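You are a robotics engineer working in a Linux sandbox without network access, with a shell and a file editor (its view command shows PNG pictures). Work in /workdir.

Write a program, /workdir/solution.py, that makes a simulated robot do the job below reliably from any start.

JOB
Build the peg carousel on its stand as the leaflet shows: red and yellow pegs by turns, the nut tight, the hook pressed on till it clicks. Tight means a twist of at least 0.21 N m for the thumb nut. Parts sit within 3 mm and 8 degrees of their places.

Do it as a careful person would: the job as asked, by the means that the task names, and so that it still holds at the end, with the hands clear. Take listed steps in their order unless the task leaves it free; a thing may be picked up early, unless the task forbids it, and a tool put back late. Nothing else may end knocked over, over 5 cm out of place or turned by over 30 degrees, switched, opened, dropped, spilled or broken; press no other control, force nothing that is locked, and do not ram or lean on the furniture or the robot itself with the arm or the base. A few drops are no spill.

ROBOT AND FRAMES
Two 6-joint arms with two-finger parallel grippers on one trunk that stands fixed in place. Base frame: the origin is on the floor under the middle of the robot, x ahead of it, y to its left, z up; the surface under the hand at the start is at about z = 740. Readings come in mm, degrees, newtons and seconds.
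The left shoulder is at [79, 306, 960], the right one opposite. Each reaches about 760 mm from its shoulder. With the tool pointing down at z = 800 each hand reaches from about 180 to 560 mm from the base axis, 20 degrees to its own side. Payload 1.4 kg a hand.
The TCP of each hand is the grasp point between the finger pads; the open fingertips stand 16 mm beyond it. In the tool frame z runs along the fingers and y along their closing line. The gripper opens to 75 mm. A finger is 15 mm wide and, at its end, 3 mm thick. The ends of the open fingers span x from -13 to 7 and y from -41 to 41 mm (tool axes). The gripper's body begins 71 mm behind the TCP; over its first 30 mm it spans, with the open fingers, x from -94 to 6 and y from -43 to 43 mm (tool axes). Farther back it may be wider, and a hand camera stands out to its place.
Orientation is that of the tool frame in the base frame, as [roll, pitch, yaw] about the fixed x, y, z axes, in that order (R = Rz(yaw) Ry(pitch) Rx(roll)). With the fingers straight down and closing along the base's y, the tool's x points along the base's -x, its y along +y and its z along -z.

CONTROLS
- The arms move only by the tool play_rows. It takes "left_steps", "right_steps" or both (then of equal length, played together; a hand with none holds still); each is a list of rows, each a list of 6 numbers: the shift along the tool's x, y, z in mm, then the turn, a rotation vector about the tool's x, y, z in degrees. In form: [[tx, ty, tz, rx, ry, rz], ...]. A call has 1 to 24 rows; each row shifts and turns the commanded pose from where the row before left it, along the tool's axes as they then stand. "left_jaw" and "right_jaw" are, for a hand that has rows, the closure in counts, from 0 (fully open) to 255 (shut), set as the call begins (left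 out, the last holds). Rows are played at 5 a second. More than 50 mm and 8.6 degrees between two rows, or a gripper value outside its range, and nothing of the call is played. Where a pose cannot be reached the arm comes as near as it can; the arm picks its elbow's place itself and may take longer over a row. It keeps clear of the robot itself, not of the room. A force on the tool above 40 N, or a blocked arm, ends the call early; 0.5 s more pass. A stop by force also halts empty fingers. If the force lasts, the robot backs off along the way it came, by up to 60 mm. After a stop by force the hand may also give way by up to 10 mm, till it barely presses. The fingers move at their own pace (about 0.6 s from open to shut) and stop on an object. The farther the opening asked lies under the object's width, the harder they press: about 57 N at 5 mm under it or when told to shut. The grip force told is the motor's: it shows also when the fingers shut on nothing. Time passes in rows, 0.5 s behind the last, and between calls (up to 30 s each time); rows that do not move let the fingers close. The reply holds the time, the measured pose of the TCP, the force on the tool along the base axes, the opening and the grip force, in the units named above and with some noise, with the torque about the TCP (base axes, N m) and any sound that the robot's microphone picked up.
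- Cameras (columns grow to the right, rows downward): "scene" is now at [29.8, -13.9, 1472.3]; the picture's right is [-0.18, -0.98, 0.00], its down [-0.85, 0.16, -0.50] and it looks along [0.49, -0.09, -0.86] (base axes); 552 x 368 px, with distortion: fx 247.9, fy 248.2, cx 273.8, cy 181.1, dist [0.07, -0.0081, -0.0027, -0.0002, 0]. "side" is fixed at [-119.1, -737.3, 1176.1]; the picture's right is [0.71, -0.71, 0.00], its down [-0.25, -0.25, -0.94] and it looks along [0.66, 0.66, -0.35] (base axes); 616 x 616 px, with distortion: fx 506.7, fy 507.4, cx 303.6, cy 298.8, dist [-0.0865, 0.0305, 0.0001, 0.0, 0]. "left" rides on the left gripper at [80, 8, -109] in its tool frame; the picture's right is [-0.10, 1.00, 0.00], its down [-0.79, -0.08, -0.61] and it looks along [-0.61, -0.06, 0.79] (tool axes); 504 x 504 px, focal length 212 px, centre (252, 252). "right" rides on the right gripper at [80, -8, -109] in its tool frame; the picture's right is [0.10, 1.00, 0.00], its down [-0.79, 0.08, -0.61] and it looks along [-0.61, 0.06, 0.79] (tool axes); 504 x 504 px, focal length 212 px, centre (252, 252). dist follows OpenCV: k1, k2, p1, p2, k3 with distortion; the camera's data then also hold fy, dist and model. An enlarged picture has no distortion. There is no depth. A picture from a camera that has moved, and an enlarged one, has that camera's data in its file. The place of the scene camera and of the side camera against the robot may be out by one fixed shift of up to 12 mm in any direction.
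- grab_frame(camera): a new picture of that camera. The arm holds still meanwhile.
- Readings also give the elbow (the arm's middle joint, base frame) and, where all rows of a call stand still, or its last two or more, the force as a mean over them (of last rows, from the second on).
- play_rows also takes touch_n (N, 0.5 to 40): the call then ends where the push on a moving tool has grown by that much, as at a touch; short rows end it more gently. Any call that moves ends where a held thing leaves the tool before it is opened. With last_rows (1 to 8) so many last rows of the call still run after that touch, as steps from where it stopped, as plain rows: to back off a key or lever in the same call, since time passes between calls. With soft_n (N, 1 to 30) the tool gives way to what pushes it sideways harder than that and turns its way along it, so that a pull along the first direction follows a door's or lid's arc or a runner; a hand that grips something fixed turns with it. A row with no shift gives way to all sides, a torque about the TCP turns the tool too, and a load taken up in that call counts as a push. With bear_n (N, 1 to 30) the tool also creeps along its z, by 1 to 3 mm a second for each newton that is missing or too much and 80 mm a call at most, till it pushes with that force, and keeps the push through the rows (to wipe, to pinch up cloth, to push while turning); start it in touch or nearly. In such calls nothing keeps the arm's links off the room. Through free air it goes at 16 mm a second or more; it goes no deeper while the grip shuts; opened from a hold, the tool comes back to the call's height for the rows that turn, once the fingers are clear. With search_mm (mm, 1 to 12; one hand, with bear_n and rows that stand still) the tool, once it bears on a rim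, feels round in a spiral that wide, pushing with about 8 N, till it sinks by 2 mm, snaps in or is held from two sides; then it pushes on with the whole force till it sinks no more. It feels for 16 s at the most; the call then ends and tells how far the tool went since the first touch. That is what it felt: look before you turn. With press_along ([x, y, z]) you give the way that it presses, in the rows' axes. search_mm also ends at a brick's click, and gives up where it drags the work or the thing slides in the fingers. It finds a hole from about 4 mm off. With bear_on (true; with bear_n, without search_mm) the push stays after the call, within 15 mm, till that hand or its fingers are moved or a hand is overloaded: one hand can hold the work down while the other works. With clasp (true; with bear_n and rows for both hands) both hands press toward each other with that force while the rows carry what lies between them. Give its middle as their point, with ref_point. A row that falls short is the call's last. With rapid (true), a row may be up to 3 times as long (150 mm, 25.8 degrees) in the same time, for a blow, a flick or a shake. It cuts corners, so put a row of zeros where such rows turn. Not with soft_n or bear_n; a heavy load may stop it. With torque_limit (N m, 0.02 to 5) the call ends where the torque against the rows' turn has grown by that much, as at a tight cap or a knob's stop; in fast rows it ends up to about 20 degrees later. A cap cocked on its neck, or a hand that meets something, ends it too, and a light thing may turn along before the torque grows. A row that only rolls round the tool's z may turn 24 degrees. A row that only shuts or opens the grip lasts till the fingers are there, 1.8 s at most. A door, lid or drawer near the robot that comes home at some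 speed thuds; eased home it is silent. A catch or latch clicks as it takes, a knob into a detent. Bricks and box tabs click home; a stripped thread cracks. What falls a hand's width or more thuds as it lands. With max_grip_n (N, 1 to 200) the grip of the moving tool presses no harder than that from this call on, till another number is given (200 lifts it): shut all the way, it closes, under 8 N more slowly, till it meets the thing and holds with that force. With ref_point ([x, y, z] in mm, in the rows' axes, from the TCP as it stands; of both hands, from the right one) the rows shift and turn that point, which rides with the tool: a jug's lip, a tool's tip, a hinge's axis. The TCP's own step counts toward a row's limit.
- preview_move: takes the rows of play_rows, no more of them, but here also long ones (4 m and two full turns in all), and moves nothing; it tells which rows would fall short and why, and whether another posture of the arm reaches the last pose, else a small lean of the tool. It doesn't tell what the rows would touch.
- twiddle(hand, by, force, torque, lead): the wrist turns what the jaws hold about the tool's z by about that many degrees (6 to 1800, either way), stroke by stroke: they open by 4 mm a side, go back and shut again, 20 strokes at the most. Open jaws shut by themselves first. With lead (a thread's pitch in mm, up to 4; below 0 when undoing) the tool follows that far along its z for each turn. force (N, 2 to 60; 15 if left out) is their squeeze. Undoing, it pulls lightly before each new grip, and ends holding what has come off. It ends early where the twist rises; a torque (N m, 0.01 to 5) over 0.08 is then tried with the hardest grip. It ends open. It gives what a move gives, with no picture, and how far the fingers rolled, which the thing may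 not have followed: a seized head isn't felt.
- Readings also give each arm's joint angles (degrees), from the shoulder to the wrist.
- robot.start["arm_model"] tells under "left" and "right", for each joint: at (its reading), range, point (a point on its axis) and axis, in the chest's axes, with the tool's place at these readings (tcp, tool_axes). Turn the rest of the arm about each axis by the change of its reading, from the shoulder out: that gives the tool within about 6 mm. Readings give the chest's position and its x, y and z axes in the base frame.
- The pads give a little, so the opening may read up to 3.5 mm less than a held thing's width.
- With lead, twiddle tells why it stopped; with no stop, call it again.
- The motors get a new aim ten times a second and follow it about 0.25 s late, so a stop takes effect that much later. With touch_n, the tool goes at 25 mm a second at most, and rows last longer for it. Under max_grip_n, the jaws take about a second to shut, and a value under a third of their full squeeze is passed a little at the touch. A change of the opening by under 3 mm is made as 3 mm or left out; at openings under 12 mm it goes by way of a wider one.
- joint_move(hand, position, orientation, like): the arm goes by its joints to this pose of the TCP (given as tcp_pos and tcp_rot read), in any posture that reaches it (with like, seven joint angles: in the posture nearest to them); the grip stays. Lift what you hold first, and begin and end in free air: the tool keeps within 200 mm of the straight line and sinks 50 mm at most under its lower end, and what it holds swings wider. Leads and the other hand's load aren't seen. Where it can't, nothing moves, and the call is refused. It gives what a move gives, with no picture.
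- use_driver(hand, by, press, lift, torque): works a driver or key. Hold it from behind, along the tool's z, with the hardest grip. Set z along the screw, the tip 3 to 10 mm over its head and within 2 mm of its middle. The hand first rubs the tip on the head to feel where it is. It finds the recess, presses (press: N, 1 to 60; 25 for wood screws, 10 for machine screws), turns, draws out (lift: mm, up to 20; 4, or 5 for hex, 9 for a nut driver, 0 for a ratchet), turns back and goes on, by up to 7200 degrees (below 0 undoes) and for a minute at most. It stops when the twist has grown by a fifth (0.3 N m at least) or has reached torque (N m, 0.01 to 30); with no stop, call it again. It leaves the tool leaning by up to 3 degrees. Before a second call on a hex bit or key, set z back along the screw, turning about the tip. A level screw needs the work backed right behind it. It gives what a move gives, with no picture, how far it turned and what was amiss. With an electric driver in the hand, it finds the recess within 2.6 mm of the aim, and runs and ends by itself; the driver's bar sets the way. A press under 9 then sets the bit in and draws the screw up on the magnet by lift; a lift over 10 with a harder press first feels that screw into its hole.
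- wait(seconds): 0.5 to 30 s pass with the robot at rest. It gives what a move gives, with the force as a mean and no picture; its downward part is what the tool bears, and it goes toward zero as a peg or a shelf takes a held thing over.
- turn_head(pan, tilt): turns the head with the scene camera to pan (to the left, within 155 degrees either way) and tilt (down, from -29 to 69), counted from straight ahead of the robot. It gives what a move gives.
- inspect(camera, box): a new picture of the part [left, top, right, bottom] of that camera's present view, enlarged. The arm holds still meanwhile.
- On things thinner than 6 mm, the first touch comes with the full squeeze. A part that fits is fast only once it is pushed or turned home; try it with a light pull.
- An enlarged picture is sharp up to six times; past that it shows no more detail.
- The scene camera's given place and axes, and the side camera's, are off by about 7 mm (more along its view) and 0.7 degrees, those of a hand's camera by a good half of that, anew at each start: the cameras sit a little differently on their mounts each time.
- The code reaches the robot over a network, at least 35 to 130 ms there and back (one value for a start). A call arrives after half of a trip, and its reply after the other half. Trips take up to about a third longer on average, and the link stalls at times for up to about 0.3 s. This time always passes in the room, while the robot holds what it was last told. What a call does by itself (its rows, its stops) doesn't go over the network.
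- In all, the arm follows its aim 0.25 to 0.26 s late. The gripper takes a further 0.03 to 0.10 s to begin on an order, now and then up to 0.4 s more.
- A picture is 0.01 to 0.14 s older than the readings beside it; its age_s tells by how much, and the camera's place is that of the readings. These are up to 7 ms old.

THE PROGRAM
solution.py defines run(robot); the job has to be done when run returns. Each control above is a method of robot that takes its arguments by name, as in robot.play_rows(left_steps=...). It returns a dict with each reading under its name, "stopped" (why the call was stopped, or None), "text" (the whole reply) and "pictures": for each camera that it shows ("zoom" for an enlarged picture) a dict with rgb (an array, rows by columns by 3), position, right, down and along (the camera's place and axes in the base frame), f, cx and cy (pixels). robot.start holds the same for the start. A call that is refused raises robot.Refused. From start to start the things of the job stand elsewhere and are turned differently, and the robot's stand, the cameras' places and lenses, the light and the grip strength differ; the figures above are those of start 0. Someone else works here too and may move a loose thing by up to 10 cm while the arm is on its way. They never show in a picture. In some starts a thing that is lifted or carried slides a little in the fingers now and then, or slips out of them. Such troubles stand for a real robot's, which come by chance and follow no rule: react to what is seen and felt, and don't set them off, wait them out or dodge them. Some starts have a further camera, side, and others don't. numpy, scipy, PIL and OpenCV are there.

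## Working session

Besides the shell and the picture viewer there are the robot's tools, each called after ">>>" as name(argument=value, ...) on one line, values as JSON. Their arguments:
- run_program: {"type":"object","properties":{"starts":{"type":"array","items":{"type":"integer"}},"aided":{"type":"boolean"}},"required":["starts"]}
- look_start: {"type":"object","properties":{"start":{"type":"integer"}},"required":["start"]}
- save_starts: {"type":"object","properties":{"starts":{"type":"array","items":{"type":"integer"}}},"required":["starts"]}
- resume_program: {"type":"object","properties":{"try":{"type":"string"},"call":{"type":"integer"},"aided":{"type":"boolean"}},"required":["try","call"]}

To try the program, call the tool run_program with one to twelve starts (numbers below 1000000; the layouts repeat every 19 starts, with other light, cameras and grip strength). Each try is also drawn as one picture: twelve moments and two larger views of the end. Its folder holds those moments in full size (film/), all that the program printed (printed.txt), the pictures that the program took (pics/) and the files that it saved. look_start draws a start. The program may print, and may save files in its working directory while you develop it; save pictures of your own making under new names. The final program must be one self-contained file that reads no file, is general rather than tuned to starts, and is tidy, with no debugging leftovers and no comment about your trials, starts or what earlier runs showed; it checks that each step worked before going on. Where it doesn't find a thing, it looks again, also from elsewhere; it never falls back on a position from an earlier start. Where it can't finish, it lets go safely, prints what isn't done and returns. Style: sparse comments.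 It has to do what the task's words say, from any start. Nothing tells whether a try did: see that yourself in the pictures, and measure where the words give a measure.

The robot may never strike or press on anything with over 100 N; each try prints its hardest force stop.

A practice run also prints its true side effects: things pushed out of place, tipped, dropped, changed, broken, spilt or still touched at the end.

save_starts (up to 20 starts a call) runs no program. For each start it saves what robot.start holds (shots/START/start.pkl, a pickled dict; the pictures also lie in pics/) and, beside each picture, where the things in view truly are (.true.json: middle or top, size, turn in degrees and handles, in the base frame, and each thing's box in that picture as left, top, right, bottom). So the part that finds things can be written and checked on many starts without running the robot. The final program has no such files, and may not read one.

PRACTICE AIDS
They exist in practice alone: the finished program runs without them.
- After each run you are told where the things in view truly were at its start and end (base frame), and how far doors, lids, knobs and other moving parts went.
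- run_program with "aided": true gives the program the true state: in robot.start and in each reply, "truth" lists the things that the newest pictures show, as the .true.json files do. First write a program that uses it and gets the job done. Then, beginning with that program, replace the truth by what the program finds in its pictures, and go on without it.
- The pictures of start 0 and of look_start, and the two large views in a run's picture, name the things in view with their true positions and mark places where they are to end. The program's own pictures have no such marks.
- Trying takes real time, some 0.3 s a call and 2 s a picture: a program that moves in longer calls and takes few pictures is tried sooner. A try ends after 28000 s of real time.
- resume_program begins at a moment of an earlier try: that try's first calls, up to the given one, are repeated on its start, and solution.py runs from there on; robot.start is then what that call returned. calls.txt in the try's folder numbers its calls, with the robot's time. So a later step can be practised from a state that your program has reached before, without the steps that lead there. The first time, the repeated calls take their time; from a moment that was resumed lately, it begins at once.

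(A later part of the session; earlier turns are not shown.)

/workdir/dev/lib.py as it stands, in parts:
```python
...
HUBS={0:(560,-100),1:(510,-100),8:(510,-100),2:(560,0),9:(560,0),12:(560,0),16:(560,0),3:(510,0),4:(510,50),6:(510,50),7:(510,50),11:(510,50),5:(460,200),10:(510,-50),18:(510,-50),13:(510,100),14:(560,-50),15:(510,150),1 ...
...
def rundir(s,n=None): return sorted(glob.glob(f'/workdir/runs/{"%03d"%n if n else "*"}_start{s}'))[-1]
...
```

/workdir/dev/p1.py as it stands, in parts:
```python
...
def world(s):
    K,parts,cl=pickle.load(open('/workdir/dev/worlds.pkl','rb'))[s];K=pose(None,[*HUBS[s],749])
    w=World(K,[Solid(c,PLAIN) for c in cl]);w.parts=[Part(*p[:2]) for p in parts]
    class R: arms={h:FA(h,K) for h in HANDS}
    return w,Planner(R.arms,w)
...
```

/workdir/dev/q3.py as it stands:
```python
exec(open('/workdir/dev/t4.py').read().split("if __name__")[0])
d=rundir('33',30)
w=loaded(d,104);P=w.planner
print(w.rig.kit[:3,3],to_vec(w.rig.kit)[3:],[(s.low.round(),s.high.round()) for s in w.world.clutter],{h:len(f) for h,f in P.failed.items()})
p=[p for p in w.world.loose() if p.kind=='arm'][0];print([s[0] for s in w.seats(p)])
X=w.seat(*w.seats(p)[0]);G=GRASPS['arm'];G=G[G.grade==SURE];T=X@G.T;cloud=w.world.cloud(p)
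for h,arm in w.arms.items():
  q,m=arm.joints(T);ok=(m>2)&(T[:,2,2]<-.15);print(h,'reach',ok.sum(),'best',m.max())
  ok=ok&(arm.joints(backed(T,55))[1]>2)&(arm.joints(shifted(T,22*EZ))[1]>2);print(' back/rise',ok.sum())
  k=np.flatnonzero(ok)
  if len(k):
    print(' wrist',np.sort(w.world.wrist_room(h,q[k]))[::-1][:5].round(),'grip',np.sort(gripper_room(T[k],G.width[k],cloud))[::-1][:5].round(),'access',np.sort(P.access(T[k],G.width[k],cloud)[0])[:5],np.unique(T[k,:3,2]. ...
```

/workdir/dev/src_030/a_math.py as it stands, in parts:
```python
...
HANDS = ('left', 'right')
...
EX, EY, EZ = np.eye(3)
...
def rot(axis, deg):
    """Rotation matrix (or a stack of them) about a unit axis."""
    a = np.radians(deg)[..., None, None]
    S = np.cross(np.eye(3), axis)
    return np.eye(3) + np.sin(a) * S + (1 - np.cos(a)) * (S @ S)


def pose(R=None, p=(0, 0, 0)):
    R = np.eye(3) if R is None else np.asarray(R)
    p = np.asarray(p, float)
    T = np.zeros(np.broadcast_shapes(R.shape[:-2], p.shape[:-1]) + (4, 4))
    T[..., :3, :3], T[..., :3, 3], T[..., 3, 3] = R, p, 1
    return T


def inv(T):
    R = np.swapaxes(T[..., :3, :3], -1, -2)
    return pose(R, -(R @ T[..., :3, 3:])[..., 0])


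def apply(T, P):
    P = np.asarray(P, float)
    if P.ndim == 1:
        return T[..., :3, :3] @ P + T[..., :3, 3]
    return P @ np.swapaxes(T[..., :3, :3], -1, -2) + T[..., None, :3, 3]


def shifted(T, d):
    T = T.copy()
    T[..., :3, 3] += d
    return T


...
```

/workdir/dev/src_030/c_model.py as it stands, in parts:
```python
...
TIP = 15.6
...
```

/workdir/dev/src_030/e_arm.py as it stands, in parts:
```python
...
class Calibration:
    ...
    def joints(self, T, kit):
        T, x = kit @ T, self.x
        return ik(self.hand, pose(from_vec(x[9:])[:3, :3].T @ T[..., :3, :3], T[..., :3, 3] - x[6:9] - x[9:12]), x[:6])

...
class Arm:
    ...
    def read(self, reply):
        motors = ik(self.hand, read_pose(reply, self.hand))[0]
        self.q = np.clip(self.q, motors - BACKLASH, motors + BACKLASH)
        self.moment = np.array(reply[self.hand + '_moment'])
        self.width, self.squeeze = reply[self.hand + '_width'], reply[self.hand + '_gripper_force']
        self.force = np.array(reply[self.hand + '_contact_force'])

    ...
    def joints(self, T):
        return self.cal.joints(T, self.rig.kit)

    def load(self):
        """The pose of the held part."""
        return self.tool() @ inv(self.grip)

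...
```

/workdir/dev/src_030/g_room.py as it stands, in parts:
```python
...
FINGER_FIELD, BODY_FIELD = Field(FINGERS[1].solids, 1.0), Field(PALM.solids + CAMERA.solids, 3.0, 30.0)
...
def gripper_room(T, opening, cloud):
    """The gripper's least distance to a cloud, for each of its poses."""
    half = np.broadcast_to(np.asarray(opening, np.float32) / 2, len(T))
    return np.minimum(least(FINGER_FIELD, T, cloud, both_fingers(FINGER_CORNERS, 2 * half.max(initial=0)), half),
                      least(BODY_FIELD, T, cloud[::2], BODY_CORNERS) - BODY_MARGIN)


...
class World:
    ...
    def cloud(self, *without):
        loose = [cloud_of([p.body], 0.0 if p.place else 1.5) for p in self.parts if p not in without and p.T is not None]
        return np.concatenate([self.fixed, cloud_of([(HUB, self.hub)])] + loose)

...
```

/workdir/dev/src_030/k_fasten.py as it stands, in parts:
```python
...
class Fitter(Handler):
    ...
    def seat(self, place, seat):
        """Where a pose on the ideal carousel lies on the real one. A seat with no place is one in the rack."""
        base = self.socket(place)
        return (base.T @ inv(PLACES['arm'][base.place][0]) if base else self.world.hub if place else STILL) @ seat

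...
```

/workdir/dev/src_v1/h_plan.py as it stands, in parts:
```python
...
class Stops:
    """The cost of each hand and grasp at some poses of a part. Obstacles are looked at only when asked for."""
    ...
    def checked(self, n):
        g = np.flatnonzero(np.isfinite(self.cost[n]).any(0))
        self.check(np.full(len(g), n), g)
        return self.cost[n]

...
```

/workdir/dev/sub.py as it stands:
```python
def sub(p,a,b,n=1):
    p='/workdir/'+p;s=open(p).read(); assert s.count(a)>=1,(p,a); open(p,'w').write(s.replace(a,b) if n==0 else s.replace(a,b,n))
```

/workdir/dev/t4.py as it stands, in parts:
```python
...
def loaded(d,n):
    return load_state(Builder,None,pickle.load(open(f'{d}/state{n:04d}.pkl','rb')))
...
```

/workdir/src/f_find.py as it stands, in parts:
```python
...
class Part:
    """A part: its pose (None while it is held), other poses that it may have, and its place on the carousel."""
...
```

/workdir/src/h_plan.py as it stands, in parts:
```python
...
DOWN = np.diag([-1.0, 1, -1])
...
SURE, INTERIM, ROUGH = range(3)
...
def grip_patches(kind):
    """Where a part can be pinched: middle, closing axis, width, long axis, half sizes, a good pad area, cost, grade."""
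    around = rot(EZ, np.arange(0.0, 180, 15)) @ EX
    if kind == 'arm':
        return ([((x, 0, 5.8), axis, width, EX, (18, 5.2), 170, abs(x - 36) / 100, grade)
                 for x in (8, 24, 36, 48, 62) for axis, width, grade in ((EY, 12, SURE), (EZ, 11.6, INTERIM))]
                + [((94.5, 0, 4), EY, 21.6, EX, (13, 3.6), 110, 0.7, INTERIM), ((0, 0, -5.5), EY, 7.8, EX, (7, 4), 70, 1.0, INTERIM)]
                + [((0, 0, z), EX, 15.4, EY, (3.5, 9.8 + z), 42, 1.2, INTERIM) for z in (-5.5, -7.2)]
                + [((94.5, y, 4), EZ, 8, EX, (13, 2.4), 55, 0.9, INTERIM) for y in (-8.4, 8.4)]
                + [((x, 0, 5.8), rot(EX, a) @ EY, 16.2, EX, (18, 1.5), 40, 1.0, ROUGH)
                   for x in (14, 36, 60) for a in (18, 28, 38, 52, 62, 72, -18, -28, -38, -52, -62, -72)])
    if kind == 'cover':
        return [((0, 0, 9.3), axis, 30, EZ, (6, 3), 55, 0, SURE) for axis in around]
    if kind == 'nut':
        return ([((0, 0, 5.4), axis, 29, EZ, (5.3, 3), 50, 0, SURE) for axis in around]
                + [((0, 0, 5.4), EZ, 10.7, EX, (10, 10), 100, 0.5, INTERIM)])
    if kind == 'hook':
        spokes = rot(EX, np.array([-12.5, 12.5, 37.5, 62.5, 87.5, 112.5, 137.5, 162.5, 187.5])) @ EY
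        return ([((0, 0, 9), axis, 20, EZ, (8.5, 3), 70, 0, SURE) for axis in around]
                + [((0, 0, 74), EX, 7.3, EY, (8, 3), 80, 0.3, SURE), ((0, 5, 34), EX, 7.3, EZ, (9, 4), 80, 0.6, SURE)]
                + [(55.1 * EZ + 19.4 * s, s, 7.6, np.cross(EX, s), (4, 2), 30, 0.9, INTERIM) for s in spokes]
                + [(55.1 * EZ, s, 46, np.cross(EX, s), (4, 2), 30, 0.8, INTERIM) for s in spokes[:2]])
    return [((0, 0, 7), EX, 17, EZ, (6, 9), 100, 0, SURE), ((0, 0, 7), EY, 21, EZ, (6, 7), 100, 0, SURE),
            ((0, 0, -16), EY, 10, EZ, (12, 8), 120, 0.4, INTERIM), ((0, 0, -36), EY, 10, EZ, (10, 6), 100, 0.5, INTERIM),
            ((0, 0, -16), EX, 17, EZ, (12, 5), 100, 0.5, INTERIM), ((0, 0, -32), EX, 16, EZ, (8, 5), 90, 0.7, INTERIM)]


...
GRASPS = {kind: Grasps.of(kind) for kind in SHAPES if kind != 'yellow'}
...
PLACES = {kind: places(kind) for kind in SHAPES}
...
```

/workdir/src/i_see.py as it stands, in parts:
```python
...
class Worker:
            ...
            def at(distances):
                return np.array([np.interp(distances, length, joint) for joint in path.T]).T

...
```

View /workdir/pics/m.png

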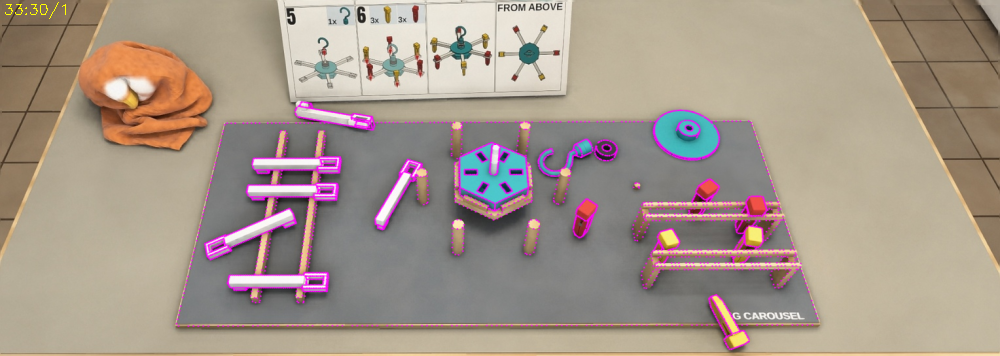

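```bash
cd /workdir; export OMP_NUM_THREADS=1; cat >> dev/q3.py <<'E'
seen=set()
for n in k:
    r=[gripper_room(T[[n]],G.width[[n]],c[None])[0] for c in cloud[np.linalg.norm(cloud[:,:3]-T[n,:3,3],axis=1)<200][::3]] if False else None
    near=cloud[np.linalg.norm(cloud[:,:3]-T[n,:3,3],axis=1)<220];Pn=apply(inv(T[n]),near[:,:3]);F=Pn.copy();F[:,1]=np.abs(F[:,1])-6
    f=FINGER_FIELD.at(F)-near[:,3];b=BODY_FIELD.at(Pn)-near[:,3]-5
    key=(round(apply(G.T[n],TIP*EZ)[0]/8),round(T[n,2,2],1))
    if key in seen or T[n,2,2]>-.55: continue
    seen.add(key);print(apply(G.T[n],TIP*EZ).round(),'%.2f m%.0f'%(T[n,2,2],m[n]),'F %.1f'%f.min(),near[f.argmin(),:3].round(),'B %.1f'%b.min(),near[b.argmin(),:3].round())
X=w.seat(('arm',330),PLACES['arm'][('arm',330)][0])
for x in (8,24,36,48,62):
  print(x,[[int(a.joints(X@pose(rot(EY,-t)@DOWN,[x,0,5.8])@pose(None,[0,0,-12]))[1]) for t in (15,22,30,37,45)] for a in w.arms.values()])
E
python dev/q3.py | tail -22; grep -E 'plan arm held|fit ' runs/030_start33/out.txt | head -3
```

```text
 [ 0.75 -0.43 -0.5 ]
 [ 0.8  -0.46 -0.38]
 [ 0.84 -0.48 -0.26]]
[10.  0.  5.] -0.61 m33 F 0.4 [ 26. -25.  61.] B 7.1 [-86.  44.  61.]
[9. 0. 5.] -0.71 m21 F 1.0 [ 31. -10.  61.] B 7.0 [ -4.   3. 110.]
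[13.  0.  1.] -0.61 m32 F -0.8 [ 26. -25.  61.] B 1.8 [-87.  46.  59.]
[12.  0.  0.] -0.71 m21 F -0.7 [ 26. -25.  61.] B 4.0 [ -5.  -1. 110.]
[26.  0.  5.] -0.61 m29 F 4.1 [ 32. -31.  61.] B -5.0 [ -4.   3. 110.]
[25.  0.  5.] -0.71 m16 F 5.1 [ 32. -31.  61.] B -1.4 [ -5.  -1. 110.]
[29.  0.  1.] -0.61 m29 F 3.1 [ 32. -31.  61.] B -8.0 [ -5.  -1. 110.]
[28.  0.  0.] -0.71 m15 F 3.1 [ 32. -31.  61.] B -5.0 [ -2.  -4. 108.]
[38.  0.  5.] -0.61 m26 F 6.1 [  4.   4. 110.] B -8.0 [  1.  -5. 110.]
[37.  0.  5.] -0.71 m11 F 10.4 [  4.   4. 110.] B 0.0 [  4.  -3. 110.]
[50.  0.  5.] -0.61 m23 F 9.3 [ 73. -44.  61.] B -3.0 [  4.  -2. 110.]
[53.  0.  1.] -0.61 m22 F 3.9 [ 73. -46.  61.] B -4.8 [-76.  40.  61.]
[64.  0.  5.] -0.61 m18 F 0.4 [ 74. -50.  61.] B 1.6 [-80.  39.  61.]
[69.  0. -2.] -0.61 m16 F -1.0 [ 78. -53.  58.] B -1.0 [-51.  10.  54.]
8 [[-113, -81, -46, -16, 26], [-64, -46, -26, 0, 21]]
24 [[-128, -97, -62, -31, 13], [-74, -55, -34, -16, 15]]
36 [[-140, -109, -73, -43, -4], [-81, -61, -40, -22, 10]]
48 [[-152, -121, -85, -55, -22], [-88, -68, -46, -28, 2]]
62 [[-166, -134, -99, -69, -36], [-96, -76, -54, -35, -14]]
46 104s refit arm [  0.8   0.1 229. ] [ 1.31 -0.08  0.02  0.28  0.06 -0.05]  [v013]
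50 109s plan arm held  left stop 3.1 cpu 0.6 
57 123s plan arm [-126.  148.    7.]  right fit 1.6 cpu 1.7 
```

```bash
cd /workdir; export OMP_NUM_THREADS=1; cat > dev/e1.py <<'E'
exec(open('/workdir/dev/sub.py').read())
sub('src/h_plan.py',"for x in (8, 24, 36, 48, 62) for axis","for x in (8, 16, 24, 36, 48, 62) for axis")
E
python dev/e1.py; cat > dev/q4.py <<'E'
exec(open('/workdir/dev/t4.py').read().split("if __name__")[0])
w=loaded(rundir('33',30),104);P=w.planner
w.world.parts=[]
cals=[]
for d in sorted(glob.glob('/workdir/runs/0[23][90]_start*')):
    st=pickle.load(open(sorted(glob.glob(d+'/state*'))[2],'rb'));s=int(d.split('start')[1])%19
    cals.append((st['kit'],HUBS[s],{h:st['arms'][h]['cal']['x'] for h in HANDS}))
G=GRASPS['arm'];G=G[G.grade==SURE]
for hub in ((560,-50),(560,0),(560,-100)):
  res=[]
  for kit,h0,xs in cals:
    K=shifted(kit,[hub[0]-h0[0],hub[1]-h0[1],0]);w.rig.kit=K
    for h in HANDS: w.arms[h].cal.x=xs[h]*np.r_[np.ones(9),np.zeros(6)]
    row=[]
    for a in (30,330):
        w.world.parts=[Part('arm',PLACES['arm']['arm',360-a][0])];w.world.parts[0].place=1
        S=Stops(P,G,PLACES['arm']['arm',a],22,w.world.cloud());row.append((S.checked(0)+G.cost).min())
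    res.append(row)
  print(hub);print(np.array(res).T.round(1))
E
python dev/q4.py
```

```text
Traceback (most recent call last):
  File "/workdir/dev/q4.py", line 6, in <module>
    st=pickle.load(open(sorted(glob.glob(d+'/state*'))[2],'rb'));s=int(d.split('start')[1])%19
                        ~~~~~~~~~~~~~~~~~~~~~~~~~~~~~~^^^
IndexError: list index out of range
```

```bash
cd /workdir; wc -l src/*.py; ls dev runs | head -120 | tr '\n' ' '
```

```text
   178 src/a_math.py
   125 src/b_solid.py
    89 src/c_model.py
   289 src/d_vision.py
   203 src/e_arm.py
   334 src/f_find.py
   144 src/g_room.py
   130 src/h_plan.py
   403 src/h_route.py
   497 src/i_see.py
   311 src/j_skill.py
   223 src/k_fasten.py
   176 src/l_job.py
    11 src/m_run.py
  3113 total
dev: b_solid_old.py bp.py c.py c2.py ctx.sh e1.py e2.py e_body.py e_ik.py ends.py exp1.py exp10.py exp11.py exp12.py exp2.py exp3.py exp4.py exp5.py exp6.py exp7.py exp8.py exp9.py f1.py f2.py full.py g1.pkl g1.py g2.py g3.pkl g3.py g4.py g5.py g6.py geo.py k0.py l5.py lib.py loc_006_start0.pkl loc_006_start1.pkl loc_006_start4.pkl mk.sh mont.py p1.py p2.py p3.py p4.py p5.py p6.py plot.py q1.py q2.py q3.py q4.py r1.py r1_0.pkl r1_1.pkl r2.py r3.py r4.py r5.py r5_0.pkl r5_1.pkl r6.py r7.py rt.py s1.py s2.py s3.py s4.py s5.py src_022 src_024 src_026 src_029 src_030 src_v1 sub.py t1.py t2.py t3.py t4.py t5.py t6.py t7.py tr.py v.py v2.py worlds.pkl x_search.py x_sync.py xp.py yaws.py  runs: 002_start0 003_start0 004_start1 005_start0 005_start1 006_start0 006_start1 006_start4 007_start0 007_start1 008_start0 009_start0 010_start17 011_start0 011_start1 011_start10 011_start11 011_start2 011_start3 011_start4 011_start5 011_start6 011_start7 011_start8 011_start9 
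```

```bash
cd /workdir; cat src/h_plan.py; cat dev/q4.py
```

```text
# ---------------------------------------------------------------- grasps and places

LOOK_BACK, NOTHING, NEVER = 55.0, np.zeros((0, 4)), np.inf
DOWN = np.diag([-1.0, 1, -1])
# A sure grasp will do to fit a part, an interim one only to move it, and in a rough one the part turns as the fingers close.
SURE, INTERIM, ROUGH = range(3)
PAD = np.stack(np.meshgrid(np.linspace(-1, 1, 9), np.linspace(-1, 1, 9)), -1).reshape(-1, 2)


def grip_patches(kind):
    """Where a part can be pinched: middle, closing axis, width, long axis, half sizes, a good pad area, cost, grade."""
    around = rot(EZ, np.arange(0.0, 180, 15)) @ EX
    if kind == 'arm':
        return ([((x, 0, 5.8), axis, width, EX, (18, 5.2), 170, abs(x - 36) / 100, grade)
                 for x in (8, 16, 24, 36, 48, 62) for axis, width, grade in ((EY, 12, SURE), (EZ, 11.6, INTERIM))]
                + [((94.5, 0, 4), EY, 21.6, EX, (13, 3.6), 110, 0.7, INTERIM), ((0, 0, -5.5), EY, 7.8, EX, (7, 4), 70, 1.0, INTERIM)]
                + [((0, 0, z), EX, 15.4, EY, (3.5, 9.8 + z), 42, 1.2, INTERIM) for z in (-5.5, -7.2)]
                + [((94.5, y, 4), EZ, 8, EX, (13, 2.4), 55, 0.9, INTERIM) for y in (-8.4, 8.4)]
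                + [((x, 0, 5.8), rot(EX, a) @ EY, 16.2, EX, (18, 1.5), 40, 1.0, ROUGH)
                   for x in (14, 36, 60) for a in (18, 28, 38, 52, 62, 72, -18, -28, -38, -52, -62, -72)])
    if kind == 'cover':
        return [((0, 0, 9.3), axis, 30, EZ, (6, 3), 55, 0, SURE) for axis in around]
    if kind == 'nut':
        return ([((0, 0, 5.4), axis, 29, EZ, (5.3, 3), 50, 0, SURE) for axis in around]
                + [((0, 0, 5.4), EZ, 10.7, EX, (10, 10), 100, 0.5, INTERIM)])
    if kind == 'hook':
        spokes = rot(EX, np.array([-12.5, 12.5, 37.5, 62.5, 87.5, 112.5, 137.5, 162.5, 187.5])) @ EY
        return ([((0, 0, 9), axis, 20, EZ, (8.5, 3), 70, 0, SURE) for axis in around]
                + [((0, 0, 74), EX, 7.3, EY, (8, 3), 80, 0.3, SURE), ((0, 5, 34), EX, 7.3, EZ, (9, 4), 80, 0.6, SURE)]
                + [(55.1 * EZ + 19.4 * s, s, 7.6, np.cross(EX, s), (4, 2), 30, 0.9, INTERIM) for s in spokes]
                + [(55.1 * EZ, s, 46, np.cross(EX, s), (4, 2), 30, 0.8, INTERIM) for s in spokes[:2]])
    return [((0, 0, 7), EX, 17, EZ, (6, 9), 100, 0, SURE), ((0, 0, 7), EY, 21, EZ, (6, 7), 100, 0, SURE),
            ((0, 0, -16), EY, 10, EZ, (12, 8), 120, 0.4, INTERIM), ((0, 0, -36), EY, 10, EZ, (10, 6), 100, 0.5, INTERIM),
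            ((0, 0, -16), EX, 17, EZ, (12, 5), 100, 0.5, INTERIM), ((0, 0, -32), EX, 16, EZ, (8, 5), 90, 0.7, INTERIM)]


def backed(T, distance):
    return shifted(T, -np.asarray(distance, float)[..., None] * T[..., :3, 2])


def unlike(poses, T):
    """How far each of some tool poses is from another; 1 is clearly another grasp."""
    turn = (3 - np.einsum('nij,ij->n', poses[:, :3, :3], T[:3, :3])) / 0.3
    return np.sqrt(np.maximum(turn, 0) + (np.linalg.norm(poses[:, :3, 3] - T[:3, 3], axis=1) / 18) ** 2)


class Grasps:
    """Tool poses in a part's frame, each with the part's width there, a cost for a poor hold and a grade."""

    def __init__(self, T, width, cost, grade):
        self.T, self.width, self.cost, self.grade = T, width, cost, grade

    @classmethod
    def of(cls, kind):
        rows = []
        for middle, axis, width, long, half, good, cost, grade in grip_patches(kind):
            patch = middle + (PAD * half) @ [long, np.cross(axis, long)]
            for y in (axis, -axis):
                R = rot(y, np.arange(0, 360, 2.5 if kind == 'cover' else 7.5)) @ np.c_[np.cross(y, long), y, long]
                for depth in (1.5, 4.0, 7.0, 10.5):
                    T = pose(R, middle - R @ [1 - 0.3 * depth, 0, TIP - depth])
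                    P = apply(inv(T), patch)
                    inside = np.minimum(np.minimum(TIP - P[..., 2], 7 - P[..., 0]), P[..., 0] + 5 + 0.87 * (TIP - P[..., 2]))
                    share = ramp(inside, -0.5, 1.5).mean(1) * 4 * half[0] * half[1] / good
                    costs = np.where(share > 0.35, cost + 3 * np.maximum(1 - share, 0) ** 2, NEVER)
                    rows.append((T, np.full(len(T), float(width)), costs, np.full(len(T), grade)))
        grasps = cls(*map(np.concatenate, zip(*rows)))
        grasps, own = grasps[np.isfinite(grasps.cost)], marked(SKINS[SHAPES[kind]][::2])
        if kind == 'arm':
            own = np.r_[own, own[own[:, 0] > 79] - [4, 0, 0, 0]]
        for back, extra in ((0, 0), (0, 8), (20, 8), (40, 8)):
            grasps = grasps[gripper_room(backed(grasps.T, back), grasps.width + extra, own) > extra * 0.3 - 0.8]
        return grasps

    def __getitem__(self, k):
        return Grasps(self.T[k], self.width[k], self.cost[k], self.grade[k])

    def __len__(self):
        return len(self.cost)

    def with_grip(self, T, width, grade):
        """These grasps and, as the last, one as it has turned out."""
        return Grasps(np.r_[self.T, [T]], np.r_[self.width, width], np.r_[self.cost, 9.0], np.r_[self.grade, grade])

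    def varied(self, costs, count):
        """Hands and grasps that are cheap and unlike each other."""
        costs = costs.copy()
        for _ in range(count):
            h, g = np.unravel_index(costs.argmin(), costs.shape)
            if not np.isfinite(costs[h, g]):
                return
            yield h, g
            costs[h, unlike(self.T, self.T[g]) < 1] = NEVER


GRASPS = {kind: Grasps.of(kind) for kind in SHAPES if kind != 'yellow'}
GRASPS['yellow'] = GRASPS['red']


def places(kind):
    """The places of a kind of part on the hub: a name and the poses that count as the same."""
    def spun(p, step, phase=0):
        return pose(rot(EZ, np.arange(0.0, 360, step) + phase), p)

    if kind == 'arm':
        return {('arm', a): spun(rot(EZ, a) @ [SOCKET_RADIUS, 0, HUB_TOP], 360, a) for a in SPOKES}
    if kind in PEGS:
        return {(kind, a): spun(rot(EZ, a) @ [EYE_RADIUS, 0, HUB_TOP + 8], 180, a) for a in SPOKES[kind == 'yellow'::2]}
    return {(kind, 0): spun([0, 0, STACK[kind]], 20)}


PEGS = ('red', 'yellow')
STEPS = (('arm',), ('cover',), ('nut',), ('hook',), PEGS)
EYE_RADIUS, STACK = 122.7, {'cover': 73.1, 'nut': 88.4, 'hook': 101.3}
HOVER = {'arm': 22.0, 'red': 64.0, 'yellow': 64.0, 'cover': 50.0, 'nut': 35.0, 'hook': 26.0}
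PLACES = {kind: places(kind) for kind in SHAPES}
# A peg may slide the last bit into its eye by itself.
DROPS = {kind: (0.0, 5.0, 11.0) if kind in PEGS else (0.0,) for kind in SHAPES}


def carousel(kind):
    """The cloud of what may be built by the time a kind of part has its turn."""
    last = next(n for n, step in enumerate(STEPS) if kind in step)
    kinds = [k for step in STEPS[:last + 1] for k in step if k != kind or len(PLACES[k]) > 1]
    return cloud_of([(SHAPES[k], poses[0]) for k in kinds for poses in PLACES[k].values()], 1.0)


CAROUSELS = {kind: carousel(kind) for kind in SHAPES}
exec(open('/workdir/dev/t4.py').read().split("if __name__")[0])
w=loaded(rundir('33',30),104);P=w.planner
w.world.parts=[]
cals=[]
for d in sorted(glob.glob('/workdir/runs/0[23][90]_start*')):
    st=pickle.load(open(sorted(glob.glob(d+'/state*'))[2],'rb'));s=int(d.split('start')[1])%19
    cals.append((st['kit'],HUBS[s],{h:st['arms'][h]['cal']['x'] for h in HANDS}))
G=GRASPS['arm'];G=G[G.grade==SURE]
for hub in ((560,-50),(560,0),(560,-100)):
  res=[]
  for kit,h0,xs in cals:
    K=shifted(kit,[hub[0]-h0[0],hub[1]-h0[1],0]);w.rig.kit=K
    for h in HANDS: w.arms[h].cal.x=xs[h]*np.r_[np.ones(9),np.zeros(6)]
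    row=[]
    for a in (30,330):
        w.world.parts=[Part('arm',PLACES['arm']['arm',360-a][0])];w.world.parts[0].place=1
        S=Stops(P,G,PLACES['arm']['arm',a],22,w.world.cloud());row.append((S.checked(0)+G.cost).min())
    res.append(row)
  print(hub);print(np.array(res).T.round(1))
```

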